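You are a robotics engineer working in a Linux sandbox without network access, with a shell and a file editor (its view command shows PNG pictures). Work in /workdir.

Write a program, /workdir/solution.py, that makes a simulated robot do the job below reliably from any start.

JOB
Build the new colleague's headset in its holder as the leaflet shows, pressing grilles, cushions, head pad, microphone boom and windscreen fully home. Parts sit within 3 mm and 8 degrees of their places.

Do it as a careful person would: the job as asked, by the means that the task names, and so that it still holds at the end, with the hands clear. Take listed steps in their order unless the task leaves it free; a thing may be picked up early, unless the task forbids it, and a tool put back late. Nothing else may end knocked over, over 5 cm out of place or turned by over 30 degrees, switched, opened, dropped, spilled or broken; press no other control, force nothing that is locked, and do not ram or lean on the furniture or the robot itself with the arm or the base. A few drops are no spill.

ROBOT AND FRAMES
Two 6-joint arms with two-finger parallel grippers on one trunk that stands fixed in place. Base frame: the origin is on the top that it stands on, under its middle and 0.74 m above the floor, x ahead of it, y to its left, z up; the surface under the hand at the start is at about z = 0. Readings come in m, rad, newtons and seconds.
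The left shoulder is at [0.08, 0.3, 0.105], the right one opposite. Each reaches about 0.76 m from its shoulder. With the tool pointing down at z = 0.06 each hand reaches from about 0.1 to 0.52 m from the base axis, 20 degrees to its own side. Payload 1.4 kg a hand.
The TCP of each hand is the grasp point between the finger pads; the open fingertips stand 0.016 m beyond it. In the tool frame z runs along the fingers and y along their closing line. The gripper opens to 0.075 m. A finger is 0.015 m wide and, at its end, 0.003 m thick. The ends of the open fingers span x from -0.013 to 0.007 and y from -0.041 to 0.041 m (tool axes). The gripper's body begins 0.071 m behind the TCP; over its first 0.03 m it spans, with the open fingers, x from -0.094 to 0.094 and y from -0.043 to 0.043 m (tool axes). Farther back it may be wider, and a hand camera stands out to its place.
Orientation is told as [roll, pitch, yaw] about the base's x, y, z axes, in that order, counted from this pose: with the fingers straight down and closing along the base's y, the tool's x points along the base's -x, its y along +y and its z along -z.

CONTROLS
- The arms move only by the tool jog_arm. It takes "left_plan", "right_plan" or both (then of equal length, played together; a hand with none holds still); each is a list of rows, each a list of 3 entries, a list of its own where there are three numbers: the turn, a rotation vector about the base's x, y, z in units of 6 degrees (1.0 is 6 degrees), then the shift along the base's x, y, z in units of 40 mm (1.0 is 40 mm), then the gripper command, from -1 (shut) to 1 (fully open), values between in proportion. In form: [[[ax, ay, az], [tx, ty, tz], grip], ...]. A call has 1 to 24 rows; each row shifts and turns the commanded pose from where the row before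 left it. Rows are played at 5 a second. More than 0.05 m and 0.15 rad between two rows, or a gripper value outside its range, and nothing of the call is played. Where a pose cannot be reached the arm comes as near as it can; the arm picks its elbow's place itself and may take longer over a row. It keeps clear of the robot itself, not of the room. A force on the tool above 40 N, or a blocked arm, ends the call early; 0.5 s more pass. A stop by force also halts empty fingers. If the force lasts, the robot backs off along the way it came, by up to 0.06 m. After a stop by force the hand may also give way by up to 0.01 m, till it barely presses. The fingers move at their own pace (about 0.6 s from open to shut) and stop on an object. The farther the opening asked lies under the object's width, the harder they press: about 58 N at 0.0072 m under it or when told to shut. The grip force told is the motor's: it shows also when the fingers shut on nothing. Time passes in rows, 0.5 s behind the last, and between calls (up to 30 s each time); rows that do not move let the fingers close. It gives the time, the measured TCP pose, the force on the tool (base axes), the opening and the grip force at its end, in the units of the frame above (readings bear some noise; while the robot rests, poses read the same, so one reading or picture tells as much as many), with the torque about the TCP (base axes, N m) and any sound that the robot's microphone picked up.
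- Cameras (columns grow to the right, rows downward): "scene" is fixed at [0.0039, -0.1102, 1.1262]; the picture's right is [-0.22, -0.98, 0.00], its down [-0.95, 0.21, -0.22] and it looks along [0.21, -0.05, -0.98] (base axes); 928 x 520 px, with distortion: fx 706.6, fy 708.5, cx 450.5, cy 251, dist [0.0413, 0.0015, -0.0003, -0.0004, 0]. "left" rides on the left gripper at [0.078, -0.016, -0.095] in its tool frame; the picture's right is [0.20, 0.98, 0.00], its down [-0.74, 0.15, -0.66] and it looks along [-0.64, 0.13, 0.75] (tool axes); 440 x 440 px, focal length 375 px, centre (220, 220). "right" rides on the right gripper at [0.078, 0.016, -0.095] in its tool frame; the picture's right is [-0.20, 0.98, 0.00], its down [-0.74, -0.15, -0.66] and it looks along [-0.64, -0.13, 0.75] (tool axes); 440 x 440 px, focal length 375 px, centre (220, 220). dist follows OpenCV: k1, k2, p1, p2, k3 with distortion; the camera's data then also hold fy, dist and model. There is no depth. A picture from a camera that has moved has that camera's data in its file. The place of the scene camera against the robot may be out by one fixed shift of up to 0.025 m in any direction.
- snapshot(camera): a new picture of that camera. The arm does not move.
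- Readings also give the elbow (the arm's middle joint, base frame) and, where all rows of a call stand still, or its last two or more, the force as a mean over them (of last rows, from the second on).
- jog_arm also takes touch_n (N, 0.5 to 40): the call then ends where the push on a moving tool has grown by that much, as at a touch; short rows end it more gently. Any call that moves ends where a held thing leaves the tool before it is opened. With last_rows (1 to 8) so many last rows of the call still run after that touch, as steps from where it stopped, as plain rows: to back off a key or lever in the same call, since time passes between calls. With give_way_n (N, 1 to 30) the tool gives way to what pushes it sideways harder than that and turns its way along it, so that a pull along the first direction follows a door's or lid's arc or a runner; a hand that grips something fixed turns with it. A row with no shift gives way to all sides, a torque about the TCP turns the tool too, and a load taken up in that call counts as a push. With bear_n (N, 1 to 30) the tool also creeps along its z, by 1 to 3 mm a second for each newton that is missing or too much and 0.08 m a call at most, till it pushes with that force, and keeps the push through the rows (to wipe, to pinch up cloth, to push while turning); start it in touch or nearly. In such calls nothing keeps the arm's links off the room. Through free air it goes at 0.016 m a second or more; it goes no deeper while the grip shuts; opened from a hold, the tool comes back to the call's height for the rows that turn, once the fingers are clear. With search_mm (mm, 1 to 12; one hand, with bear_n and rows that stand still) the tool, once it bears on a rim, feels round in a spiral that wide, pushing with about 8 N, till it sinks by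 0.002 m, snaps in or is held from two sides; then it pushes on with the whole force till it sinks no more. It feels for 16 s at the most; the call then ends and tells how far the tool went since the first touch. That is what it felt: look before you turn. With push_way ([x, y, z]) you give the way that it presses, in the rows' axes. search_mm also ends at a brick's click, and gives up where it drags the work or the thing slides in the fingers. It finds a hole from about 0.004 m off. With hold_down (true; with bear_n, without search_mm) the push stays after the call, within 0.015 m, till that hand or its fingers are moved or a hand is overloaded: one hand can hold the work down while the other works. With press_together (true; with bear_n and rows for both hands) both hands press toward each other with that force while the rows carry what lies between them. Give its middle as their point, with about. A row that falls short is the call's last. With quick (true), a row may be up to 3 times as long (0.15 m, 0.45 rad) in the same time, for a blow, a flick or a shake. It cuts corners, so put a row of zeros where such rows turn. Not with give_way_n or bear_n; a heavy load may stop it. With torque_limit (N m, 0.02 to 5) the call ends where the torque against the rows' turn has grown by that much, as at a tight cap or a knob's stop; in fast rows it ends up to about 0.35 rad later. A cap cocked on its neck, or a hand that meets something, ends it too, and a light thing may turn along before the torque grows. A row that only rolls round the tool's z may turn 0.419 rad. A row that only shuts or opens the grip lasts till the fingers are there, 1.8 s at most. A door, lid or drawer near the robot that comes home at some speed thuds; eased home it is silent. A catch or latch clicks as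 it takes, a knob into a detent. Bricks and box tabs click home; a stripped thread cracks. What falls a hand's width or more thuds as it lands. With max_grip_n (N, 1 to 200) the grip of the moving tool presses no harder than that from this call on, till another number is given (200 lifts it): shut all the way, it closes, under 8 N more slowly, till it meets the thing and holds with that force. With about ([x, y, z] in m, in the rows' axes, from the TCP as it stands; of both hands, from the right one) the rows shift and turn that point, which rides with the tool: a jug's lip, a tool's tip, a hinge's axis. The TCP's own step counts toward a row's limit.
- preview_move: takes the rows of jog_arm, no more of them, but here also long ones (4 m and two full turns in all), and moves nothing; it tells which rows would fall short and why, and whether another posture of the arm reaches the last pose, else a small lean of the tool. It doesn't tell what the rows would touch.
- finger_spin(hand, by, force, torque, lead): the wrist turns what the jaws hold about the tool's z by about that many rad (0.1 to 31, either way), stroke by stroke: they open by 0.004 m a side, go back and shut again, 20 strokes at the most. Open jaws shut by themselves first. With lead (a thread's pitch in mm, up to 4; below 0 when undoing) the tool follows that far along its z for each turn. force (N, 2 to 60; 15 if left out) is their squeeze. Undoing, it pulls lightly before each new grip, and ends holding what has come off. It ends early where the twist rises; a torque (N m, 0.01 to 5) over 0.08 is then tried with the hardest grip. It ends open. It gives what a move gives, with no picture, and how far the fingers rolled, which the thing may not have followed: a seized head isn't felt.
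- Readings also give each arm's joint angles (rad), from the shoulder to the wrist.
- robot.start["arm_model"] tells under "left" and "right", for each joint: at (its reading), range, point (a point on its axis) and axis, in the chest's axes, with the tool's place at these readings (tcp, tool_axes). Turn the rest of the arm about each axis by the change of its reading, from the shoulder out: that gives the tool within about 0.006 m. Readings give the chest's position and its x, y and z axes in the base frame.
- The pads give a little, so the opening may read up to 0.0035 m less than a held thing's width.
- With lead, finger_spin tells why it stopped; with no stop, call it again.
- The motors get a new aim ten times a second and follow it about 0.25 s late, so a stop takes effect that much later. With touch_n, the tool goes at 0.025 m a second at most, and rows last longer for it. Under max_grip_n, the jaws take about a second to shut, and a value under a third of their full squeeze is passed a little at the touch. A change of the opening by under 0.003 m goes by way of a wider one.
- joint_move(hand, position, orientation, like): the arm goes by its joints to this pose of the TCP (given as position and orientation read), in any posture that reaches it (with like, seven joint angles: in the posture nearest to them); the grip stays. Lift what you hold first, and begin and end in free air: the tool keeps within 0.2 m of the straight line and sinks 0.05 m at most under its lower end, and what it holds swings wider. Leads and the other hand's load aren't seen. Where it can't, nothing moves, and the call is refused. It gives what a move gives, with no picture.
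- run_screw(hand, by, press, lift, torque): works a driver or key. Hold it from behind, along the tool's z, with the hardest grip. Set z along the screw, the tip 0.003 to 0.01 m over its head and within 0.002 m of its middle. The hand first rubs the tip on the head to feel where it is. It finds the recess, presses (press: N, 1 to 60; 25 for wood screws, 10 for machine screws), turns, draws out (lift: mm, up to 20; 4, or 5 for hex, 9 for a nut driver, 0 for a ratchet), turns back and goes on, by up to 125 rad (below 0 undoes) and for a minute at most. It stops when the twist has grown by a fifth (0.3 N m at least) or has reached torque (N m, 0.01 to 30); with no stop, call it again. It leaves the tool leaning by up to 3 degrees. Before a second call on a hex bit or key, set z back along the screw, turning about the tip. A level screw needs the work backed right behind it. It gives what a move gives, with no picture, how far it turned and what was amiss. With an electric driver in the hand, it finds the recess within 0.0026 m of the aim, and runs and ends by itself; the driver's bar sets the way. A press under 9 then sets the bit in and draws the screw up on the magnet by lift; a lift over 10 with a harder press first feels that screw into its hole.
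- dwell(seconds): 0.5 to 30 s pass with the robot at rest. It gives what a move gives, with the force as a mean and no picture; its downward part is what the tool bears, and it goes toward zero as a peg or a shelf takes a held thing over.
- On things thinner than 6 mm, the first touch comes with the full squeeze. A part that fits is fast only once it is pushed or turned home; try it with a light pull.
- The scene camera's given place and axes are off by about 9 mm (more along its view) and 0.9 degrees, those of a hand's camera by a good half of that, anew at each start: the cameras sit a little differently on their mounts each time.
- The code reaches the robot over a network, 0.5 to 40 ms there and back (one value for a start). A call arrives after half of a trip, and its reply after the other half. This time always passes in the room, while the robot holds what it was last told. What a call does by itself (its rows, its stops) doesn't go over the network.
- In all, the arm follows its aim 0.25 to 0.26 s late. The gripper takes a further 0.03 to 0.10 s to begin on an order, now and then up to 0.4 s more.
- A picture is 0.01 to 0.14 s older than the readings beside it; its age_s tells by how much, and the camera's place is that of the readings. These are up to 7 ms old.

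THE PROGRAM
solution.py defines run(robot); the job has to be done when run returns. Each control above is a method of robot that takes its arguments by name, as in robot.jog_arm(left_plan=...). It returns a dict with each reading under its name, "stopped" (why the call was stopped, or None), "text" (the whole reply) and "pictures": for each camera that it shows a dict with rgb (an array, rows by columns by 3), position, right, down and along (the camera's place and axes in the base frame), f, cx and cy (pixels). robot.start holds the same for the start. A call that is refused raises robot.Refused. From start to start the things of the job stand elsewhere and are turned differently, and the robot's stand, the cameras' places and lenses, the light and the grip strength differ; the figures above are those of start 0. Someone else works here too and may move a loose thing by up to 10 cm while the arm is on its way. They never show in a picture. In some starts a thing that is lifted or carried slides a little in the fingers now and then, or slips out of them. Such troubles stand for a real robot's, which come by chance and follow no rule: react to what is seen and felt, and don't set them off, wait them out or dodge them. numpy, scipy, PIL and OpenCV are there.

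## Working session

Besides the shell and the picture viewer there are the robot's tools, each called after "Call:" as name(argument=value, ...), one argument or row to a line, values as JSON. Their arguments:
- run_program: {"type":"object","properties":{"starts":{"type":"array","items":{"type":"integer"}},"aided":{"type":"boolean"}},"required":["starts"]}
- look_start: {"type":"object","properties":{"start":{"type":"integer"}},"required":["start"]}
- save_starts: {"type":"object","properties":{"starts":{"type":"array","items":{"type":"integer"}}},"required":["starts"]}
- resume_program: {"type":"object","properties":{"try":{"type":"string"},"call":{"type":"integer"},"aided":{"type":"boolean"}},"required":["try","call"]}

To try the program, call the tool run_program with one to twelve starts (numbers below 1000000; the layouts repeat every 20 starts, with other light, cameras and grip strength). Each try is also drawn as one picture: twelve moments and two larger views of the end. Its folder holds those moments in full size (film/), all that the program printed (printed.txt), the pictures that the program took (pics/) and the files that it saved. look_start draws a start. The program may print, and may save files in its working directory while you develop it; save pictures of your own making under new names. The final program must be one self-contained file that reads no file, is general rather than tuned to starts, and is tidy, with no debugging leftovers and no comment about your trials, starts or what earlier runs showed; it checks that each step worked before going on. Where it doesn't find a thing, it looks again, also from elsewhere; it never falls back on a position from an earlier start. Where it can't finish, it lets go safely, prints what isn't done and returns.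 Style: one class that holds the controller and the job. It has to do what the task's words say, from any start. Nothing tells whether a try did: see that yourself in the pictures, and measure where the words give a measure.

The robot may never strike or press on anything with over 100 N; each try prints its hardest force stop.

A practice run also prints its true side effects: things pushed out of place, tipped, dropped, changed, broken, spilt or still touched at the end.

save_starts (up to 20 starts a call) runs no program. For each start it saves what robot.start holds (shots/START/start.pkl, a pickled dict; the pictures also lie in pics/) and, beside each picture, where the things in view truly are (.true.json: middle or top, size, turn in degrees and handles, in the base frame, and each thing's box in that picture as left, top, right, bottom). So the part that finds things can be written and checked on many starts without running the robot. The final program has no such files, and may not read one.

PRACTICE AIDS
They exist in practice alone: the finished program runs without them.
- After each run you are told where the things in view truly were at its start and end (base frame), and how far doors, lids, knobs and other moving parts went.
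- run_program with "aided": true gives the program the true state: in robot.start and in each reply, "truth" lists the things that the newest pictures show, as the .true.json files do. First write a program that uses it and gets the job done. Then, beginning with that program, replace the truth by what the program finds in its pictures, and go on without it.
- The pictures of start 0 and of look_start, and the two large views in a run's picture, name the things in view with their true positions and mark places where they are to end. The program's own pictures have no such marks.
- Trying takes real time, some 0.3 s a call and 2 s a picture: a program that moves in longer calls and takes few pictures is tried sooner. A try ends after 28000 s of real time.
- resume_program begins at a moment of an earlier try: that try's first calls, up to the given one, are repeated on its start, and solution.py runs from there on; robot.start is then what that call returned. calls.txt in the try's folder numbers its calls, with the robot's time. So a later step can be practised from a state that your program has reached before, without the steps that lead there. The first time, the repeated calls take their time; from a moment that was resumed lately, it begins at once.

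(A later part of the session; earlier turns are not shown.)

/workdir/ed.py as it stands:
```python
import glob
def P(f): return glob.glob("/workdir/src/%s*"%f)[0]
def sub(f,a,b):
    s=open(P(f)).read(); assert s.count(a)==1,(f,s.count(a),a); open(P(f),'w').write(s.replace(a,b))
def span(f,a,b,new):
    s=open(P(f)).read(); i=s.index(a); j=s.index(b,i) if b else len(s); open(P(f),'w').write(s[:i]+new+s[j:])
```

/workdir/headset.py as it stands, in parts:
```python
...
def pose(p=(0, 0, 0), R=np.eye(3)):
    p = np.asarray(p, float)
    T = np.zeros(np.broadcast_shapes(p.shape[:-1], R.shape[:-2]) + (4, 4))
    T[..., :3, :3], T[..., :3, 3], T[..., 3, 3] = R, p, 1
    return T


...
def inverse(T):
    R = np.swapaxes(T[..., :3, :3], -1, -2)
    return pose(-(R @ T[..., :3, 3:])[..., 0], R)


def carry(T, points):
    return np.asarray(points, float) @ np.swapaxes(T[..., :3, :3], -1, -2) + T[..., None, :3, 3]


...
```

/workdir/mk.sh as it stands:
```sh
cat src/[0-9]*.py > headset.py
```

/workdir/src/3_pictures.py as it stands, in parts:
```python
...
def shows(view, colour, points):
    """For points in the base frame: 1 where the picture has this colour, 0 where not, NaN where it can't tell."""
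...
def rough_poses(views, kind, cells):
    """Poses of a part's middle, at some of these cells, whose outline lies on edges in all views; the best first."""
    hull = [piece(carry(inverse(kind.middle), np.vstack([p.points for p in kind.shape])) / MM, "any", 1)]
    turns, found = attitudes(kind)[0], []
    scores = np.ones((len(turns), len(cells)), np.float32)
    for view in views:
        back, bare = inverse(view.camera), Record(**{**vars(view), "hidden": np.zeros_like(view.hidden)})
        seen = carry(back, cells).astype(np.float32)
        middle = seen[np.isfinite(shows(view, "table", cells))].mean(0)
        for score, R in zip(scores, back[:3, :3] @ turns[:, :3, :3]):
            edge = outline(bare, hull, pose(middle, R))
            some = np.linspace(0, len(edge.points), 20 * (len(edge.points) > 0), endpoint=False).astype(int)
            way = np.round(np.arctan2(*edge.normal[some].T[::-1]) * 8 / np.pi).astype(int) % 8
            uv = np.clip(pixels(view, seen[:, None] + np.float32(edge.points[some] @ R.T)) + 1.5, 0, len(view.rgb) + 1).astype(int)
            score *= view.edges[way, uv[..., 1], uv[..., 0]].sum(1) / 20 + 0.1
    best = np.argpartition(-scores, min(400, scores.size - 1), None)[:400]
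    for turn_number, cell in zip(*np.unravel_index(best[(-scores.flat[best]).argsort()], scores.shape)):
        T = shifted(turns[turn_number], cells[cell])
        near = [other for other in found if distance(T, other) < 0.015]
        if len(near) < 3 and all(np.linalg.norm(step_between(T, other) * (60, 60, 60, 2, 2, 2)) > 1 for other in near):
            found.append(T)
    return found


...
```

```bash
cd /workdir && cat src/7_building.py src/9_run.py; cat loc.py; cat tosslib.py; cat shim.py
```

```text
    # ------------------------------------------------------------ building

    def see_work(self, arm):
        """Looks at the held part and at the headset in one picture."""
        view = self.look(arm)
        return self.see_held(arm, view) and self.see_holder(arm, view)

    def aim_at(self, step, seat, back):
        """The tool's pose with the held part this far before its seat."""
        return self.holder() @ shifted(seat, -step.way * back) @ inverse(self.part())

    def nose(self, step):
        """The held part's leading end in the tool's frame."""
        return carry(self.part(), [step.kind.nose])[0]

    def off_seat(self, arm, step):
        """How far the held part's nose still has to go, and how far it lies beside its way."""
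        off = carry(step.seat - inverse(self.holder()) @ self.tool(arm) @ self.part(), [step.kind.nose])[0]
        return off @ step.way, np.linalg.norm(np.cross(off, step.way))

    def unlatched(self):
        """How many of the mounted parts' catches are open, by the sounds heard."""
        return sum(s.snaps for s in self.mounted) - self.snaps + self.pops

    def line_up(self, arm, step, seat):
        """Brings the held part's nose just before its seat's mouth."""
        way = self.holder()[:3, :3] @ step.way
        self.steer(arm, self.aim_at(step, seat, step.stroke + 0.003))
        for tolerance in np.geomspace(0.0007, 0.0018, 9):
            if not self.see_work(arm):
                return False
            if self.trim(arm, self.aim_at(step, seat, step.stroke + 0.002), self.nose(step), way, tolerance, 0.002):
                return True
        return self.see_work(arm) and self.off_seat(arm, step)[1] < 0.0025

    def push_home(self, arm, step, seat):
        """Pushes the held part in, harder each time it sticks, till it snaps or, if it only rests there, is down."""
        way, snaps, stuck = self.holder()[:3, :3] @ step.way, self.snaps, 0
        short = self.off_seat(arm, step)[0]
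        for _ in range(len(step.forces) + 6):
            force, nose, before = step.forces[stuck], step.kind.nose, short
            rock = step.wobble * (stuck > 2) * np.array([0, np.cos(2.4 * stuck), np.sin(2.4 * stuck)])
            aim = self.aim_at(step, seat @ pose(nose, turn(rock)) @ pose(-nose), max(short - 0.008, min(short, 0) - 0.002))
            self.press(arm, aim, self.nose(step), way * force)
            if self.snaps > snaps:
                return True
            self.loosen(HOLDER, spread((0.0003, 0.0003, 0), (0, 0, 0.003)))
            self.see_work(arm)
            short, aside = self.off_seat(arm, step)
            if aside > 0.004 and not step.wobble or force > 8 and short > step.stroke - 0.0015:
                return False
            if short < 0.0013 and (not step.snaps or force > 8 and not step.wobble):
                return True
            stuck += before - short < 0.003
            if stuck == len(step.forces):
                break
        return not step.wobble and short < 0.0017

    def back_off(self, arm, way):
        """Draws the hand a little out of the headset. If the headset comes along, the hand returns and this is False."""
        start, before = self.tool(arm), self.camera(arm, self.x)
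        self.shift(arm, 0.007 * way)
        view = self.look(arm)
        if arm.held is not None:
            self.see_held(arm, view)
        stayed, came = (free_fit(view, self.assembly(), T @ self.holder(), spread(0.0007, 0.003), 2).support
                        for T in (pose(), view.camera @ inverse(before)))
        if came > stayed + 0.1:
            self.steer(arm, start)
        return came <= stayed + 0.1

    def draw_out(self, arm, step, seat):
        """Takes the held part back to before its seat. False if it is stuck there."""
        free = self.off_seat(arm, step)[0] > step.stroke or self.back_off(arm, -self.holder()[:3, :3] @ step.way)
        if free:
            self.steer(arm, self.aim_at(step, seat, step.stroke + 0.012), 0.005)
        return free

    def release(self, arm):
        """Opens the fingers in the headset, less wide where they wedge in it, and draws them out."""
        kind, arm.held = arm.held, None
        self.set_grip(arm, kind.ajar)
        for attempt in range(3):
            if attempt or self.width(arm) < kind.ajar - 0.0009:
                self.set_grip(arm, (kind.width + self.width(arm)) / 2)
            if self.back_off(arm, UP):
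                break
        self.shift(arm, 0.033 * UP)
        self.loosen(HOLDER, spread((0.0005, 0.0005, 0), (0, 0, 0.005)))

    def mount(self, arm, step):
        """Puts the held part into its seat and lets go. False if it didn't get there."""
        kind = step.kind
        cost = self.reach_seat(arm, step, inverse(self.part())[None])[0]
        seat = step.seat @ kind.spins[cost.argmin()]
        if not (np.isfinite(cost.min()) and self.travel(arm, self.aim_at(step, seat, step.stroke + 0.018))):
            return False
        for _ in range(4):
            seen = self.see_work(arm)
            if np.linalg.norm(carry(kind.spins @ inverse(self.part()), [PADS]) - kind.pinch, axis=2).min() > step.leeway:
                break
            home = seen and self.line_up(arm, step, seat) and self.push_home(arm, step, seat)
            self.relax(arm)
            if not home and self.draw_out(arm, step, seat):
                continue
            snapped, grip = step.snaps and self.unlatched() < 0, inverse(self.part())
            self.release(arm)
            if self.sits(arm, step, seat) or snapped:
                return True
            if not self.grasp(arm, kind, grip):
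                self.miss(kind, (self.holder() @ seat)[:3, 3])
                break
            if not self.draw_out(arm, step, seat):
                self.release(arm)
                return True
        return False

    def sits(self, arm, step, seat):
        """Looks whether the part that was let go lies in line with its seat. As it lies, it becomes the part at hand."""
        view = self.look(arm)
        self.mounted.append(step)
        self.see_holder(arm, view)
        self.mounted.pop()
        T = self.holder() @ seat
        view, doubt = self.blank_before(view, step.kind, T), spread((0.002, 0.002, 0.001), (0.03, 0.03, 0.1))
        found = max((free_fit(view, step.kind.shape, start, doubt, 4) for start in shifted(T, AROUND)), key=lambda f: f.support)
        self.part_anchor = pose(laid_flat(view, found.pose, T[2, 3])[:3, 3], T[:3, :3])
        self.forget(PART, doubt)
        aside = np.cross((inverse(self.holder()) @ self.part() - seat)[:3, 3], step.way)
        return found.support > 0.3 and np.linalg.norm(aside) < 0.0025

    def poke(self, step):
        """Presses a mounted part on with the fingertips till a catch snaps."""
        H, solids, snaps = self.holder(), self.solids(frame=False), self.snaps
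        way, leans = H[:3, :3] @ step.way, np.radians([0, 12, -12, 24, -24])
        hands = (spun(2, heading(H) + np.radians([[90], [-90]])) @ spun(1, leans) @ DOWN @ pose(-TIPS)).reshape(-1, 4, 4)
        tools = shifted(hands, carry(H @ step.seat, [step.poke[:3]])[0])
        cost = np.array([self.rate(arm, shifted(tools, -0.012 * way), step.poke[3], solids) + 4 * tools[:, 2, 2]
                         + 2 * np.linalg.norm(arm.model.point[0] - H[:3, 3]) for arm in self.arms])
        which, best = np.unravel_index(cost.argmin(), cost.shape)
        arm, tool = self.arms[which], inverse(H) @ tools[best]
        self.prepare(arm)
        arm.grip = step.poke[3]
        if np.isfinite(cost.min()) and self.travel(arm, shifted(self.holder() @ tool, 0.02 * (UP - way))):
            self.see_holder(arm, self.look(arm))
            self.steer(arm, shifted(self.holder() @ tool, -0.006 * way))
            for force in sorted(set(step.forces))[1:]:
                if self.snaps == snaps:
                    self.press(arm, self.holder() @ tool, TIPS, way * force)
            self.relax(arm)
            self.steer(arm, shifted(self.holder() @ tool, -0.006 * way))
            self.lift(arm)

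    def fasten(self):
        """Presses the mounted parts home again, the latest first, as long as a catch is open."""
        for step in [s for s in self.mounted[::-1] if s.snaps] * 2:
            if self.unlatched() > 0:
                self.poke(step)
        if self.unlatched() > 0:
            print("One of these parts wasn't heard to snap in:", ", ".join(s.kind.name for s in self.mounted if s.snaps))
        self.snaps += self.unlatched()

    def inspect(self, arm):
        """Makes sure that the headset still lies in its holder."""
        self.loosen(HOLDER, spread((0.002, 0.002, 0), (0, 0, 0.02)))
        for span in (0.2, 0.27, 0.16):
            view = self.look_from(arm, *self.outlooks(arm, carry(self.holder(), [(0.03, 0, 0.04)])[0], span))
            if view is not None and self.see_holder(arm, view):
                return
        raise RuntimeError("the headset isn't seen in its holder")

    def carry_out(self, step):
        for attempt in range(50):
            try:
                self.empty_hands()
                self.fasten()
                arm = self.fetch(step, 0.02 * attempt)
                if arm is not None:
                    if self.mount(arm, step):
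                        return self.mounted.append(step)
                    self.empty_hands()
                    self.inspect(arm)
            except InterruptedError as drop:
                self.follow_drop(*drop.args)
        raise RuntimeError(f"the {step.kind.name} doesn't get into its place")

    def build(self):
        try:
            self.get_bearings()
            for step in STEPS:
                self.carry_out(step)
            self.fasten()
        except (RuntimeError, self.robot.Refused) as trouble:
            print(f"Stopped: {trouble}. Not mounted:", ", ".join(s.kind.name for s in STEPS[len(self.mounted):]))
        try:
            self.empty_hands()
            for arm in self.arms:
                self.park(arm)
        except (RuntimeError, InterruptedError, self.robot.Refused) as trouble:
            print(f"The hands aren't clear: {trouble}")


def run(robot):
    HeadsetBuilder(robot).build()
from tosslib import *
import sys
st=pickle.load(open('shots/0/start.pkl','rb'))
def locate(b,kind,point,views):
    for v in views:
        edge=outline(v,PLATE_SHAPE+b.assembly(),inverse(v.camera)@b.holder()); known=np.zeros(v.hidden.shape,bool)
        known[tuple(np.int32(np.round(pixels(v,carry(inverse(v.camera)@b.holder(),edge.points)))).T[::-1])]=True
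        v.edges=edge_map(v,grown(known,2))
    pitch=np.clip(kind.size[0]/8,.003,.005)
    cells=box(*[np.arange(-.13,.13,pitch)]*2,np.arange(.005,.085,pitch))+point*(1,1,0)
    x,y,z=carry(inverse(b.holder()),cells).T; out=np.hypot(np.maximum(abs(x-.067)-.103,0),np.maximum(abs(y)-.1,0))
    cells=cells[(z<kind.size[0]/2+.003+np.where(out<.02,.05,0))&((out>.004)|(z>.034))]
    r=kind.size[1]*.38
    colour='thing' if kind is PAD else kind.faces[0][0]
    sh=np.array([shows(v,colour,cells[:,None]+ring(r,count=6)@v.camera[:3,:3].T) for v in views])
    n=np.isfinite(sh).mean(2); share=np.nansum(sh,(0,2))/(np.isfinite(sh).sum((0,2))+1)
    cells=cells[(n.sum(0)>1.3)&(share>.6)]
    t=time.process_time()
    if not len(cells): return []
    R=rough_poses(views,kind,cells)[:8]; t1=time.process_time()
    F=[fit_in_views([b.blank_before(v,kind,T@inverse(kind.middle)) for v in views],kind,T@fl@inverse(kind.middle)) for T in R for fl in attitudes(kind)[1]]
    b.info='cells %d turns %d t %.0f+%.0f'%(len(cells),len(attitudes(kind)[0]),t1-t,time.process_time()-t1)
    return sorted(F,key=lambda f:-f.score)
def builder(c):
    b=HeadsetBuilder(Record(start=st)); b.holder_anchor=c.views[-1].holder; b.leaflet=c.leaflet; b.info=''
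    for v in c.views: v.camera=b.holder_anchor@inverse(v.holder)@v.camera
    return b
if __name__=='__main__':
    C=cases(); k=int(sys.argv[1]); res={}
    for c in C[k::2]:
        if len(sys.argv)>2 and not any(a in c.kind.name or a==c.id[4:] for a in sys.argv[2:]): continue
        b=builder(c); F=locate(b,c.kind,c.point,c.views); res[c.id]=[{**vars(f),'kind':0} for f in F]
        mid=lambda f:(f.pose@c.kind.middle)[:3,3]
        other=[f for f in F if np.linalg.norm(mid(f)-mid(F[0]))>.015]; alt=[f for f in F if f not in other and f.pose[:3,2]@F[0].pose[:3,2]<.8]
        print(c.id[4:],c.kind.name[:7],'ON' if c.on else '',b.info,*(['| %.2f err %.0f up %.2f alt %.2f other %.2f'%(F[0].score,np.linalg.norm(mid(F[0])-c.true)*1000,F[0].pose[2,2],alt[0].score if alt else 0,other[0].score if other else 0)] if F else []),flush=True)
    pickle.dump(res,open('/tmp/loc%d.pkl'%k,'wb'))
from devview import *
import glob,os
K={k.name:k for k in KINDS}
def cases(pattern='runs/*/toss.pkl'):
    out=[]
    for f in sorted(glob.glob(pattern)):
        for i,d in enumerate(pickle.load(open(f,'rb'))):
            d['id']='%s.%d'%(f.split('/')[1].replace('_start','/'),i); d['kind']=K[d['kind']]
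            d['views']=[Record(**{**v,'rgb':v['rgb'].astype(np.float32),'colours':None}) for v in d['views']]
            T=[np.array(t['centre']) for v in d['views'] for t in (v.truth or []) if NAMES.get(t['name']) is d['kind']]
            d['true']=min(T,key=lambda c:np.linalg.norm(c-d['point'])) if T else None
            out.append(Record(**d))
    return out
def patch(v,P,half=.05,size=210,label='',im=None,scale=1):
    s=carry(inverse(v.camera),[P])[0]; c=pixels(v,s); k=size/(2*half*v.f[0]/s[2])
    if im is None: im=gam(v.rgb.astype(np.uint8)[...,::-1].copy())
    c=(c+.5)*scale-.5; k/=scale
    im=cv2.warpAffine(im,np.array([[k,0,size/2-k*c[0]],[0,k,size/2-k*c[1]]]),(size,size),flags=cv2.INTER_CUBIC)[::-1,::-1].copy()
    cv2.putText(im,label,(2,12),0,.42,(0,255,255),1); return im
def show(ims,n):
    if os.path.exists('v/a.png'): os.remove('v/a.png')
    montage(ims,n,'v/a.png')
import sys; sys.path.insert(0,'/workdir')
from devrun import *
def job(b):
    b.build()
def run(robot): go(robot,job)
```

```bash
cd /workdir && python3 - <<'E'
s=open('loc.py').read()
s=s.replace("alt=[f for f in F if f not in other and f.pose[:3,2]@F[0].pose[:3,2]<.8]","alt=[f for f in F if np.linalg.norm(mid(f)-mid(F[0]))<=.015 and f.pose[:3,2]@F[0].pose[:3,2]<.8]")
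open('loc.py','w').write(s)
E
sh mk.sh; cp shim.py solution.py; cat devrun.py; (nohup sh -c 'python3 loc.py 0 > /tmp/loc0.txt 2>&1; python3 loc.py 1 > /tmp/loc1.txt 2>&1' >/dev/null 2>&1 &) ; sleep 100; cat /tmp/loc0.txt
```

```text
"""Dev shim: records every call for offline replay, logs fits."""
import sys,pickle,shutil,os,time,traceback; sys.path.insert(0,'/workdir')
import numpy as np
np.set_printoptions(precision=3,suppress=True,linewidth=200)
class Recorder:
    def __init__(s,robot):
        s.r=robot; s.start=robot.start; s.Refused=robot.Refused; s.calls=[]; shutil.copy('/workdir/headset.py','headset_used.py')
    def __getattr__(s,name):
        def call(**kw):
            r=getattr(s.r,name)(**kw)
            s.calls.append((name,kw,{k:({c:{a:b for a,b in p.items() if a!='rgb'} for c,p in v.items()} if k=='pictures' else v) for k,v in r.items() if k!='text' or r.get('stopped') or name=='preview_move'}))
            return r
        return call
    def save(s): pickle.dump((s.start,s.calls),open('calls.pkl','wb'))
def piclist(folder,calls):
    import glob
    f=sorted((p for p in glob.glob(folder+'/pics/*.png') if not os.path.basename(p).startswith('000')),key=lambda p:int(os.path.basename(p).split('_')[0]))
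    k=[i+1 for i,c in enumerate(calls) if c[0]=='snapshot']
    return dict(zip(k,f[-len(k):] if len(f)>len(k) else f))
class Replay:
    Refused=type('Refused',(Exception,),{})
    def __init__(s,folder):
        s.folder=folder; s.start,s.all=pickle.load(open(folder+'/calls.pkl','rb')); s.calls=[]; s.pics=piclist(folder,s.all)
    def __getattr__(s,name):
        import cv2
        def call(**kw):
            if len(s.calls)>=len(s.all): raise SystemExit
            n,k,r=s.all[len(s.calls)]; s.calls.append((n,k,r))
            if n!=name: print('DIVERGED at',len(s.calls),n,name); raise SystemExit
            r=dict(r); r['pictures']={c:{**p,'rgb':cv2.imread(s.pics[len(s.calls)])[...,::-1].copy()} for c,p in r.get('pictures',{}).items()}
            return r
        return call
def traced(H,robot,out):
    """Subclass of the builder that writes what it does to out."""
    B=H.HeadsetBuilder; last={}
    def log(*a): print(f'[{len(robot.calls)}]',*a,file=out,flush=True)
    if not hasattr(H,'_bf'): H._bf=H.best_fit
    def bf(*a): last['f']=H._bf(*a); last['a']=a; last.setdefault('all',[]).append((last['f'],a)); return last['f']
    H.best_fit=bf
    class T(B):
        def learn(s,view,shape,seen_as,*a,**k):
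            last['all']=[]; x0=s.x.copy(); G=seen_as(s.x); ok=B.learn(s,view,shape,seen_as,*a,**k); N=seen_as(s.x)
            f,last['a']=min(last['all'],key=lambda fa:np.linalg.norm(H.step_between(fa[0].pose,N)*(1,1,1,.03,.03,.03))) if ok else max(last['all'],key=lambda fa:fa[0].support); d=H.step_between(G,f.pose)*1000
            log('  learn',sys._getframe(1).f_code.co_name,('ok' if f is last['all'][0][0] else 'WIDE %.2f'%last['all'][0][0].support) if ok else 'NO','sup %.2f n %d surp %.0f'%(f.support,f.count,f.surprise),d.round(1))
            if hasattr(T,'hook'): T.hook(s,view,shape,f,ok,sys._getframe(1).f_code.co_name)
            return ok
        def play(s,arm,aims,*a,**k):
            try: ok=B.play(s,arm,aims,*a,**k)
            except InterruptedError:
                log('  DROP',arm.held.name,s.reading['stopped'],'w %.1f'%(s.width(arm)*1000),(s.tool(arm)@s.part())[:3,3],'inH',(H.inverse(s.holder())@s.tool(arm)@s.part())[:3,3],s.reading.get('heard','')); raise
            if s.reading.get('heard'): log('  HEARD',s.reading['heard'])
            if not ok: log('  PLAY CUT',s.reading['stopped'],[(k,v) for k,v in s.reading.items() if 'reach' in k])
            return ok
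        def refused_leg(s,arm,p):
            r=B.refused_leg(s,arm,p)
            if r: log('  REFUSED',r,len(p),robot.calls[-1][2]['text'][-150:].replace(chr(10),' '))
            return r
        def back_off(s,arm,way):
            z=s.tool(arm); r=B.back_off(s,arm,way); log('  BACK',r,'stayed %.2f came %.2f'%tuple(f.support for f,a in last['all'][-2:]),'moved %.1f'%(H.distance(z,s.tool(arm))*1000),'w %.1f'%(s.width(arm)*1000)); return r
        def press(s,arm,T,point,force):
            r=B.press(s,arm,T,point,force); log('  press %.0f'%np.linalg.norm(force),'F',np.round(s.reading[arm.name+'_ft_force'],1)); return r
        def see_work(s,arm):
            r=B.see_work(s,arm); st=H.STEPS[len(s.mounted)]
            if arm.held is not None:
                e=H.step_between(st.seat@st.kind.spins,H.inverse(s.holder())@s.tool(arm)@s.part()); e=e[np.linalg.norm(e[:,3:],axis=1).argmin()]
                log('  work',r,(e*1000).round(1),'w %.1f'%(s.width(arm)*1000))
            return r
        def feel_table(s,arm):
            z=s.tool(arm,s.x*1)[2,3]; x0=s.x.copy(); r=B.feel_table(s,arm); log('  FEEL',r,'shift %.1f'%((s.tool(arm,x0)[2,3]-s.tool(arm)[2,3])*1000),'tip now %.1f'%(H.carry(s.tool(arm),[H.TIPS])[0,2]*1000),'F',s.robot.calls[-2][2][arm.name+'_ft_force'],'mount',((s.x-x0)[arm.first+H.MOUNT[:3]]*1000).round(1)); return r
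        def sits(s,arm,step,seat):
            r=B.sits(s,arm,step,seat)
            log('  CHECK',r,step.kind.name,'%.2f'%max(f.support for f,a in last['all'][-7:]),(H.step_between(s.holder()@seat,s.part())[:3]*1000).round(1))
            return r
        def mount(s,arm,step):
            if 'calls.pkl' not in os.listdir('.') and os.path.basename(os.getcwd())!='tmp': dump(s,'s%d_%d'%(len(s.mounted),len(robot.calls)),False)
            return T._mount(s,arm,step)
    def wrap(name):
        f=getattr(B,name)
        def g(s,*a,**k):
            d=' '.join(getattr(getattr(v,'kind',v),'name','') for v in a if not isinstance(v,(np.ndarray,list))); log('>',name,d); r=f(s,*a,**k)
            if isinstance(r,(bool,np.bool_,float,str)) or r is None: log('<',name,r)
            return r
        setattr(T,'_mount' if name=='mount' else name,g)
    for n in TRACE:
        if hasattr(B,n): wrap(n)
    T.log=staticmethod(log); T.last=last
    return T
TRACE='inspect poke calibrate glance search pick drag put_down mount line_up push_home follow_drop rummage flip carry_out'.split()
def go(robot,job,**more):
    import headset as H
    R=Recorder(robot); T=traced(H,R,open('trace.txt','w')); t=time.process_time()
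    try: job(T(R))
    except RuntimeError as e: print('ERR',e)
    finally: R.save(); print('cpu %.0f'%(time.process_time()-t))

def dump(b,name,say=True):
    """Saves the builder's state for resume_program (call number = len(calls)+base)."""
    import headset as H
    class P(pickle.Pickler):
        def persistent_id(s,o):
            for i,k in enumerate(H.KINDS):
                if o is k: return ('k',i)
            for i,k in enumerate(H.STEPS):
                if o is k: return ('s',i)
    P(open(name+'.state','wb')).dump({k:v for k,v in vars(b).items() if k!='robot'}); b.log('STATE',name)
    if say: print('state',name,'at call',len(b.robot.calls))
def restore(b,path):
    import headset as H
    class U(pickle.Unpickler):
        def persistent_load(s,p): return (H.KINDS if p[0]=='k' else H.STEPS)[p[1]]
    vars(b).update(U(open(path,'rb')).load())
def truth(b,name,near=None):
    """True place of the named thing in the newest pictures of an aided run."""
    for n,k,r in b.robot.calls[::-1]:
        if n=='snapshot' and 'truth' in r:
            t=[t for t in r['truth'] if t['name']==name]
            return t
0.0 windscr ON cells 167 turns 96 t 0+0 | 0.57 err 2 up 1.00 alt 0.41 other 0.16
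0.2 head pa ON cells 7457 turns 687 t 19+2 | 0.30 err 47 up 0.06 alt 0.28 other 0.24
0.4 speaker  cells 71 turns 111 t 0+0 | 0.43 err 5 up 0.97 alt 0.13 other 0.00
/workdir/headset.py:678: RuntimeWarning: Mean of empty slice.
  middle = seen[np.isfinite(shows(view, "table", cells))].mean(0)
numpy/_core/_methods.py:136: RuntimeWarning: invalid value encountered in divide
  ret = um.true_divide(
Traceback (most recent call last):
  File "/workdir/loc.py", line 32, in <module>
    b=builder(c); F=locate(b,c.kind,c.point,c.views); res[c.id]=[{**vars(f),'kind':0} for f in F]
                    ~~~~~~^^^^^^^^^^^^^^^^^^^^^^^^^^
  File "/workdir/loc.py", line 20, in locate
    R=rough_poses(views,kind,cells)[:8]; t1=time.process_time()
      ~~~~~~~~~~~^^^^^^^^^^^^^^^^^^
  File "/workdir/headset.py", line 680, in rough_poses
    edge = outline(bare, hull, pose(middle, R))
  File "/workdir/headset.py", line 536, in outline
    s = np.arange(1.5, min(ends[-1], 4000) * (ends[-1] > 10), 3)
ValueError: arange: cannot compute length
```

```bash
cd /workdir && pkill -f loc.py; python3 - <<'E'
from ed import *
sub('3','''    for view in views:
        back, bare = inverse(view.camera), Record(**{**vars(view), "hidden": np.zeros_like(view.hidden)})
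        seen = carry(back, cells).astype(np.float32)
        middle = seen[np.isfinite(shows(view, "table", cells))].mean(0)
''','''    for view in views:
        back, bare = inverse(view.camera), Record(**{**vars(view), "hidden": np.zeros_like(view.hidden)})
        seen = carry(back, cells).astype(np.float32)
        middle = np.average(seen, 0, np.isfinite(shows(view, "table", cells)) + 1e-9)
''')
E
sh mk.sh; (nohup sh -c 'python3 loc.py 0 > /tmp/loc0.txt 2>&1; python3 loc.py 1 > /tmp/loc1.txt 2>&1' >/dev/null 2>&1 &)
```

```text
(no output)
```

Call:
run_program(
  starts=[19,29,12,13,8,25,4,7],
)

```text
start 19: the program ran to its end; ended at 890 s after 781 calls; force stops 0; side effects: none; picture: runs/039_start19/film.png
truly, at the start (base frame, m): radio board middle [0.146, 0.231, 0.006], turned -84.0 degrees; headset battery middle [0.268, -0.46, 0.006], turned 116.0 degrees; speaker middle [0.27, 0.141, 0.006], turned 167.0 degrees; speaker middle [0.498, -0.605, 0.006], turned 105.0 degrees; speaker grille middle [0.061, -0.16, 0.005], turned -114.0 degrees; ear cushion middle [0.237, -0.023, 0.013], turned 179.0 degrees; speaker grille middle [0.226, -0.599, 0.005], turned -33.0 degrees; ear cushion middle [0.124, -0.503, 0.013], turned 43.0 degrees; head pad middle [0.267, -0.392, 0.012], turned 7.0 degrees; microphone boom middle [0.388, 0.092, 0.006], turned -3.0 degrees; foam windscreen middle [0.357, -0.466, 0.011], turned 1.0 degrees; headset frame middle [0.284, -0.2, 0.041], turned -90.0 degrees
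truly, at the end (base frame, m): speaker grille middle [0.231, -0.25, 0.055], turned -90.0 degrees; ear cushion middle [0.231, -0.25, 0.057], turned 140.0 degrees; speaker grille middle [0.231, -0.15, 0.055], turned -20.0 degrees; ear cushion middle [0.231, -0.15, 0.057], turned 173.0 degrees; head pad middle [0.378, -0.201, 0.044], turned -91.0 degrees; microphone boom middle [0.134, -0.15, 0.037], turned -90.0 degrees; foam windscreen middle [0.073, -0.151, 0.036], turned -90.0 degrees; headset frame middle [0.285, -0.2, 0.041], turned -90.0 degrees
cpu 81

start 29: the program ran to its end; ended at 1690 s after 1032 calls; force stops 0; side effects: none; picture: runs/039_start29/film.png
truly, at the start (base frame, m): radio board middle [0.394, 0.318, 0.006], turned -1.0 degrees; headset battery middle [0.036, 0.097, 0.006], turned 94.0 degrees; speaker middle [0.44, 0.486, 0.006], turned -149.0 degrees; speaker middle [0.246, -0.111, 0.006], turned 146.0 degrees; speaker grille middle [0.622, 0.554, 0.005], turned -89.0 degrees; ear cushion middle [0.552, 0.162, 0.013], turned 119.0 degrees; speaker grille middle [0.298, -0.226, 0.005], turned 33.0 degrees; ear cushion middle [0.144, 0.059, 0.013], turned 180.0 degrees; head pad middle [0.167, 0.213, 0.012], turned -159.0 degrees; microphone boom middle [0.578, 0.388, 0.006], turned -63.0 degrees; foam windscreen middle [0.188, -0.06, 0.011], turned -6.0 degrees; leaflet middle [0.558, -0.063, 0.133], turned -135.0 degrees; headset frame middle [0.378, 0.117, 0.041], turned -135.0 degrees
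truly, at the end (base frame, m): speaker grille middle [0.376, 0.19, 0.055], turned -66.0 degrees; ear cushion middle [0.303, 0.121, 0.057], turned 24.0 degrees; speaker grille middle [0.303, 0.121, 0.055], turned -56.0 degrees; ear cushion middle [0.376, 0.19, 0.057], turned 164.0 degrees; head pad middle [0.442, 0.049, 0.044], turned -136.0 degrees; microphone boom middle [0.306, 0.261, 0.037], turned 44.0 degrees; foam windscreen middle [0.263, 0.304, 0.036], turned -135.0 degrees; headset frame middle [0.377, 0.116, 0.041], turned -136.0 degrees
cpu 288

start 12: the program ran to its end; ended at 695 s after 597 calls; force stops 0; side effects: none; picture: runs/039_start12/film.png
truly, at the start (base frame, m): radio board middle [0.136, -0.11, 0.006], turned 172.0 degrees; headset battery middle [0.254, -0.339, 0.006], turned 32.0 degrees; speaker middle [0.247, 0.148, 0.006], turned 19.0 degrees; speaker middle [0.401, -0.434, 0.006], turned 97.0 degrees; speaker grille middle [0.131, 0.007, 0.005], turned -69.0 degrees; ear cushion middle [0.24, 0.253, 0.013], turned 7.0 degrees; speaker grille middle [0.067, -0.498, 0.005], turned -116.0 degrees; ear cushion middle [0.291, -0.616, 0.013], turned -164.0 degrees; head pad middle [0.205, -0.4, 0.012], turned -58.0 degrees; microphone boom middle [0.466, 0.106, 0.006], turned 2.0 degrees; foam windscreen middle [0.443, -0.597, 0.011], turned -26.0 degrees; headset frame middle [0.334, -0.2, 0.041], turned -90.0 degrees; leaflet middle [0.577, -0.204, 0.133], turned -88.0 degrees
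truly, at the end (base frame, m): speaker grille middle [0.281, -0.15, 0.055], turned -80.0 degrees; ear cushion middle [0.281, -0.15, 0.057], turned 48.0 degrees; speaker grille middle [0.281, -0.25, 0.055], turned -130.0 degrees; ear cushion middle [0.281, -0.25, 0.057], turned -74.0 degrees; head pad middle [0.428, -0.201, 0.044], turned -91.0 degrees; microphone boom middle [0.184, -0.149, 0.037], turned -91.0 degrees; foam windscreen middle [0.122, -0.148, 0.036], turned -91.0 degrees; headset frame middle [0.335, -0.2, 0.041], turned -90.0 degrees
cpu 66

start 13: the program ran to its end; ended at 1644 s after 1132 calls; force stops 0; side effects: none; picture: runs/039_start13/film.png
truly, at the start (base frame, m): radio board middle [0.123, 0.167, 0.006], turned 170.0 degrees; headset battery middle [0.29, -0.277, 0.006], turned 115.0 degrees; speaker middle [0.232, -0.185, 0.006], turned -106.0 degrees; speaker middle [0.49, -0.293, 0.006], turned -8.0 degrees; speaker grille middle [0.104, -0.091, 0.005], turned 126.0 degrees; ear cushion middle [0.261, 0.023, 0.013], turned -79.0 degrees; speaker grille middle [0.379, -0.416, 0.005], turned -8.0 degrees; ear cushion middle [0.52, -0.556, 0.013], turned -25.0 degrees; head pad middle [0.552, -0.432, 0.012], turned 134.0 degrees; microphone boom middle [0.086, 0.09, 0.006], turned 58.0 degrees; foam windscreen middle [0.676, -0.285, 0.011], turned 84.0 degrees; headset frame middle [0.378, -0.117, 0.041], turned -45.0 degrees; leaflet middle [0.489, 0.102, 0.133], turned -45.0 degrees
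truly, at the end (base frame, m): speaker grille middle [0.375, -0.191, 0.055], turned 24.0 degrees; ear cushion middle [0.305, -0.119, 0.057], turned -71.0 degrees; speaker grille middle [0.305, -0.119, 0.055], turned -5.0 degrees; ear cushion middle [0.375, -0.191, 0.057], turned 52.0 degrees; head pad middle [0.445, -0.052, 0.044], turned -46.0 degrees; microphone boom middle [0.235, -0.187, 0.038], turned -46.0 degrees; foam windscreen middle [0.191, -0.23, 0.038], turned -46.0 degrees; headset frame middle [0.379, -0.117, 0.041], turned -46.0 degrees
cpu 283

start 8: the program ran to its end; ended at 829 s after 701 calls; force stops 0; side effects: none; picture: runs/039_start8/film.png
truly, at the start (base frame, m): headset battery middle [0.379, -0.53, 0.006], turned 116.0 degrees; speaker middle [0.017, 0.108, 0.006], turned -12.0 degrees; speaker middle [0.475, -0.317, 0.006], turned 113.0 degrees; speaker grille middle [0.195, -0.03, 0.005], turned 68.0 degrees; ear cushion middle [0.215, 0.07, 0.013], turned 27.0 degrees; speaker grille middle [0.346, -0.417, 0.005], turned -73.0 degrees; ear cushion middle [0.715, -0.195, 0.013], turned 102.0 degrees; head pad middle [0.544, -0.348, 0.012], turned 139.0 degrees; microphone boom middle [0.186, 0.206, 0.006], turned 31.0 degrees; foam windscreen middle [0.665, -0.284, 0.011], turned 22.0 degrees; headset frame middle [0.378, -0.117, 0.041], turned -45.0 degrees; leaflet middle [0.563, 0.057, 0.133], turned -45.0 degrees
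truly, at the end (base frame, m): ear cushion middle [0.305, -0.119, 0.057], turned 43.0 degrees; speaker grille middle [0.305, -0.119, 0.055], turned -36.0 degrees; ear cushion middle [0.375, -0.191, 0.057], turned 72.0 degrees; head pad middle [0.446, -0.052, 0.044], turned -46.0 degrees; microphone boom middle [0.235, -0.187, 0.038], turned -46.0 degrees; foam windscreen middle [0.191, -0.23, 0.038], turned -46.0 degrees; headset frame middle [0.379, -0.117, 0.041], turned -46.0 degrees
cpu 89

start 25: the program ran to its end; ended at 1248 s after 941 calls; force stops 0; side effects: none; picture: runs/039_start25/film.png
truly, at the start (base frame, m): radio board middle [0.762, 0.395, 0.006], turned -150.0 degrees; headset battery middle [0.132, 0.162, 0.006], turned 72.0 degrees; speaker middle [0.787, 0.318, 0.006], turned -172.0 degrees; speaker middle [0.179, 0.138, 0.006], turned 33.0 degrees; speaker grille middle [0.232, 0.226, 0.005], turned 148.0 degrees; ear cushion middle [0.433, 0.346, 0.013], turned 69.0 degrees; speaker grille middle [0.194, 0.043, 0.005], turned 152.0 degrees; ear cushion middle [-0.026, -0.135, 0.013], turned -147.0 degrees; head pad middle [0.164, -0.054, 0.012], turned 165.0 degrees; microphone boom middle [0.604, 0.237, 0.006], turned -37.0 degrees; foam windscreen middle [0.161, -0.229, 0.011], turned -70.0 degrees; headset frame middle [0.378, 0.117, 0.041], turned -135.0 degrees; leaflet middle [0.558, -0.063, 0.133], turned -135.0 degrees
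truly, at the end (base frame, m): speaker grille middle [0.305, 0.12, 0.055], turned -175.0 degrees; ear cushion middle [0.376, 0.19, 0.057], turned 32.0 degrees; speaker grille middle [0.376, 0.19, 0.055], turned -175.0 degrees; ear cushion middle [0.305, 0.12, 0.057], turned -49.0 degrees; head pad middle [0.444, 0.05, 0.044], turned -135.0 degrees; microphone boom middle [0.306, 0.259, 0.038], turned -134.0 degrees; foam windscreen middle [0.263, 0.302, 0.038], turned -135.0 degrees; headset frame middle [0.378, 0.116, 0.041], turned -135.0 degrees
cpu 116

start 4: the program ran to its end; ended at 782 s after 644 calls; force stops 0; side effects: none; picture: runs/039_start4/film.png
truly, at the start (base frame, m): radio board middle [0.117, 0.174, 0.006], turned -33.0 degrees; headset battery middle [0.133, -0.356, 0.006], turned 68.0 degrees; speaker middle [0.214, 0.065, 0.006], turned -63.0 degrees; speaker middle [0.248, -0.306, 0.006], turned 33.0 degrees; speaker grille middle [0.353, 0.169, 0.005], turned -104.0 degrees; ear cushion middle [0.1, -0.012, 0.013], turned 13.0 degrees; speaker grille middle [0.177, -0.182, 0.005], turned 36.0 degrees; ear cushion middle [0.284, -0.51, 0.013], turned 104.0 degrees; head pad middle [0.401, -0.375, 0.012], turned 122.0 degrees; microphone boom middle [0.296, 0.275, 0.006], turned -32.0 degrees; foam windscreen middle [0.253, -0.439, 0.011], turned 3.0 degrees; headset frame middle [0.334, -0.1, 0.041], turned -90.0 degrees; leaflet middle [0.589, -0.1, 0.133], turned -90.0 degrees
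truly, at the end (base frame, m): speaker grille middle [0.281, -0.05, 0.055], turned 168.0 degrees; ear cushion middle [0.281, -0.05, 0.057], turned -17.0 degrees; speaker grille middle [0.279, -0.15, 0.055], turned -12.0 degrees; ear cushion middle [0.279, -0.15, 0.057], turned 132.0 degrees; head pad middle [0.427, -0.104, 0.044], turned -92.0 degrees; microphone boom middle [0.184, -0.047, 0.037], turned -92.0 degrees; foam windscreen middle [0.123, -0.045, 0.037], turned -92.0 degrees; headset frame middle [0.334, -0.101, 0.041], turned -92.0 degrees
cpu 69

start 7: the program crashed; ended at 391 s after 361 calls; force stops 0; side effects: none; picture: runs/039_start7/film.png
truly, at the start (base frame, m): radio board middle [0.117, -0.179, 0.006], turned -170.0 degrees; headset battery middle [0.539, -0.532, 0.006], turned 63.0 degrees; speaker middle [0.136, 0.036, 0.006], turned 83.0 degrees; speaker middle [0.581, -0.193, 0.006], turned 90.0 degrees; ear cushion middle [0.248, 0.035, 0.013], turned 75.0 degrees; speaker grille middle [0.449, -0.418, 0.005], turned -156.0 degrees; ear cushion middle [0.457, -0.283, 0.013], turned -120.0 degrees; head pad middle [0.41, -0.333, 0.012], turned -32.0 degrees; microphone boom middle [0.273, 0.214, 0.006], turned 11.0 degrees; foam windscreen middle [0.575, -0.411, 0.011], turned 81.0 degrees; headset frame middle [0.378, -0.117, 0.041], turned -45.0 degrees; leaflet middle [0.558, 0.063, 0.133], turned -45.0 degrees
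truly, at the end (base frame, m): speaker middle [0.374, -0.191, 0.052], turned 38.0 degrees; speaker grille middle [0.099, 0.155, 0.005], turned -122.0 degrees; ear cushion middle [0.248, 0.035, 0.013], turned 75.0 degrees; speaker grille middle [0.303, -0.121, 0.055], turned -75.0 degrees; ear cushion middle [0.457, -0.283, 0.013], turned -120.0 degrees; head pad middle [0.41, -0.333, 0.012], turned -32.0 degrees; microphone boom middle [0.273, 0.214, 0.006], turned 11.0 degrees; foam windscreen middle [0.575, -0.411, 0.011], turned 81.0 degrees; headset frame middle [0.377, -0.118, 0.041], turned -45.0 degrees
cpu 38
Traceback (most recent call last):
  File "solution.py", line 5, in run
    def run(robot): go(robot,job)
                    ~~^^^^^^^^^^^
  File "/workdir/devrun.py", line 92, in go
    try: job(T(R))
         ~~~^^^^^^
  File "solution.py", line 4, in job
    b.build()
    ~~~~~~~^^
  File "/workdir/headset.py", line 1766, in build
    self.carry_out(step)
    ~~~~~~~~~~~~~~^^^^^^
  File "/workdir/devrun.py", line 80, in g
    d=' '.join(getattr(getattr(v,'kind',v),'name','') for v in a if not isinstance(v,(np.ndarray,list))); log('>',name,d); r=f(s,*a,**k)
                                                                                                                             ~^^^^^^^^^^
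  File "/workdir/headset.py", line 1752, in carry_out
    arm = self.fetch(step, 0.02 * attempt)
  File "/workdir/headset.py", line 1571, in fetch
    elif self.pick(plan.arm, plan.part, plan.grip):
         ~~~~~~~~~^^^^^^^^^^^^^^^^^^^^^^^^^^^^^^^^
  File "/workdir/devrun.py", line 80, in g
    d=' '.join(getattr(getattr(v,'kind',v),'name','') for v in a if not isinstance(v,(np.ndarray,list))); log('>',name,d); r=f(s,*a,**k)
                                                                                                                             ~^^^^^^^^^^
  File "/workdir/headset.py", line 1503, in pick
    if turns.min() > 0.25 or not self.grasp(arm, kind, kind.spins[turns.argmin()] @ grip):
                                 ~~~~~~~~~~^^^^^^^^^^^^^^^^^^^^^^^^^^^^^^^^^^^^^^^^^^^^^^
  File "/workdir/headset.py", line 1513, in grasp
    for tolerance in (0.0012, 0.0015, 0.0018, 0.0022, 0.003) * there:
                     ~~~~~~~~~~~~~~~~~~~~~~~~~~~~~~~~~~~~~~~~^~~~~~~
TypeError: can't multiply sequence by non-int of type 'numpy.bool'
```

```bash
cd /workdir; cat /tmp/loc0.txt /tmp/loc1.txt; for r in 19 29 12 13 8 25 4 7; do echo "== $r"; grep -E "DROP|BACK False|CHECK False|PLAY CUT|< mount False|poke|REFUSED|pop" runs/039_start$r/trace.txt | cut -c1-170 | head -20; done
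```

```text
0.0 windscr ON cells 167 turns 96 t 0+0 | 0.57 err 2 up 1.00 alt 0.41 other 0.16
0.2 head pa ON cells 7457 turns 687 t 19+2 | 0.30 err 47 up 0.06 alt 0.28 other 0.24
0.4 speaker  cells 71 turns 111 t 0+0 | 0.43 err 5 up 0.97 alt 0.13 other 0.00
0.6 microph  cells 837 turns 1386 t 4+1 | 0.17 err 46 up 0.95 alt 0.12 other 0.13
0.8 cushion  cells 59 turns 281 t 0+0 | 0.71 err 12 up 1.00 alt 0.48 other 0.00
0.10 grille  cells 513 turns 221 t 1+1 | 0.25 err 262 up -0.65 alt 0.25 other 0.23
1.1 head pa ON cells 7489 turns 687 t 19+2 | 0.46 err 8 up -0.04 alt 0.45 other 0.17
1.3 cushion  cells 191 turns 281 t 0+1 | 0.69 err 9 up 0.94 alt 0.58 other 0.24
1.5 battery  cells 98 turns 288 t 0+1 | 0.62 err 4 up -1.00 alt 0.50 other 0.00
1.7 speaker  cells 105 turns 111 t 0+1 | 0.29 err 8 up -0.96 alt 0.13 other 0.19
11.1 battery ON cells 57 turns 288 t 0+1 | 0.65 err 6 up 0.02 alt 0.48 other 0.25
11.3 grille ON cells 9553 turns 221 t 7+2 | 0.33 err 6 up 0.58 alt 0.19 other 0.10
11.5 radio b  cells 94 turns 288 t 0+0 | 0.50 err 9 up -1.00 alt 0.28 other 0.00
11.7 head pa  cells 628 turns 687 t 2+2 | 0.58 err 8 up 1.00 alt 0.54 other 0.29
11.9 speaker  cells 450 turns 111 t 0+0 | 0.57 err 9 up 1.00 alt 0.20 other 0.15
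2.1 head pa ON cells 6670 turns 687 t 18+1 | 0.17 err 87 up 0.66 alt 0.17 other 0.16
2.3 grille  cells 507 turns 221 t 1+2 | 0.63 err 148 up 1.00 alt 0.20 other 0.35
2.5 cushion  cells 18 turns 281 t 0+0 | 0.49 err 7 up 0.82 alt 0.32 other 0.00
2.7 speaker  cells 27 turns 111 t 0+0 | 0.30 err 5 up 0.72 alt 0.11 other 0.00
2.9 cushion  cells 114 turns 281 t 0+1 | 0.65 err 6 up -1.00 alt 0.63 other 0.00
0.1 speaker ON cells 7750 turns 111 t 3+1 | 0.35 err 4 up -1.00 alt 0.11 other 0.24
0.3 grille ON cells 6522 turns 221 t 6+2 | 0.45 err 3 up 0.82 alt 0.26 other 0.26
0.5 cushion  cells 129 turns 281 t 0+1 | 0.57 err 6 up 1.00 alt 0.52 other 0.00
0.7 radio b  cells 88 turns 288 t 0+1 | 0.56 err 5 up -1.00 alt 0.38 other 0.00
0.9 battery  cells 81 turns 288 t 0+1 | 0.61 err 3 up 1.00 alt 0.40 other 0.00
1.0 speaker ON cells 7376 turns 111 t 3+1 | 0.45 err 8 up 0.41 alt 0.39 other 0.24
1.2 windscr ON cells 110 turns 96 t 0+1 | 0.51 err 9 up 1.00 alt 0.45 other 0.20
1.4 grille  cells 763 turns 221 t 1+2 | 0.58 err 4 up 1.00 alt 0.17 other 0.15
1.6 cushion  cells 6 turns 281 t 0+0 | 0.48 err 7 up 0.98 alt 0.32 other 0.00
11.0 cushion ON cells 848 turns 281 t 1+0 | 0.76 err 5 up 1.00 alt 0.52 other 0.00
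11.2 cushion ON cells 1528 turns 281 t 2+1 | 0.61 err 46 up 1.00 alt 0.45 other 0.33
11.4 microph  cells 55 turns 1386 t 1+1 | 0.13 err 45 up 0.92 alt 0.10 other 0.13
11.6 windscr  cells 76 turns 96 t 0+0 | 0.48 err 9 up -0.97 alt 0.38 other 0.38
11.8 speaker  cells 39 turns 111 t 0+0 | 0.24 err 6 up 0.92 alt 0.22 other 0.00
2.0 battery ON 
2.2 windscr ON cells 99 turns 96 t 0+0 | 0.52 err 4 up -1.00 alt 0.43 other 0.00
2.4 grille  cells 23 turns 221 t 0+1 | 0.56 err 1 up 1.00 alt 0.22 other 0.00
2.6 radio b  cells 63 turns 288 t 0+1 | 0.60 err 4 up 1.00 alt 0.38 other 0.00
2.8 speaker  cells 1594 turns 111 t 1+0 | 0.35 err 548 up -0.99 alt 0.05 other 0.21
== 19
[406]   PLAY CUT None [('right hand out of reach, approached as far as the arm can', "row 3 (row 3: the arm would meet the robot's body; short by 0.004 m and 0.07 rad)")]
[662] < mount False
[777]   CHECK False windscreen 0.21 [-2.6 -5.   0. ]
== 29
[356]   PLAY CUT None [('right hand out of reach, approached as far as the arm can', 'row 3 (row 3: joint 4 at its end (1 is at the shoulder); short by 0.006 m and 0.0 ra
[483] < mount False
== 12
[376]   DROP cushion stopped in row 22 (right hand): the held thing left the tool; the commanded pose is now the measured one w 26.7 [ 0.321 -0.299  0.076] inH [ 0.037 -0
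== 13
[566] < mount False
[644]   BACK False stayed 0.06 came 0.64 moved 4.6 w 10.3
[649]   CHECK False microphone boom 0.05 [ 3.8 -0.1  0. ]
[652] < mount False
== 8
== 25
[756]   PLAY CUT stopped in row 6 (left hand): the arm was blocked; the commanded pose is now the measured one []
[812] < mount False
[873]   PLAY CUT None [('left hand out of reach, approached as far as the arm can', 'row 3 (row 3: joint 4 at its end (1 is at the shoulder); short by 0.013 m and 0.0 rad
[874]   PLAY CUT None [('left hand out of reach, approached as far as the arm can', 'row 1 (row 1: joint 4 at its end (1 is at the shoulder); short by 0.012 m and 0.017 r
[875]   PLAY CUT None [('left hand out of reach, approached as far as the arm can', 'row 1 (row 1: joint 4 at its end (1 is at the shoulder); short by 0.012 m and 0.0 rad
== 4
[134]   PLAY CUT None [('right hand out of reach, approached as far as the arm can', 'row 3 (row 3: joint 4 at its end (1 is at the shoulder); short by 0.012 m and 0.0 ra
== 7
[169] < mount False
```

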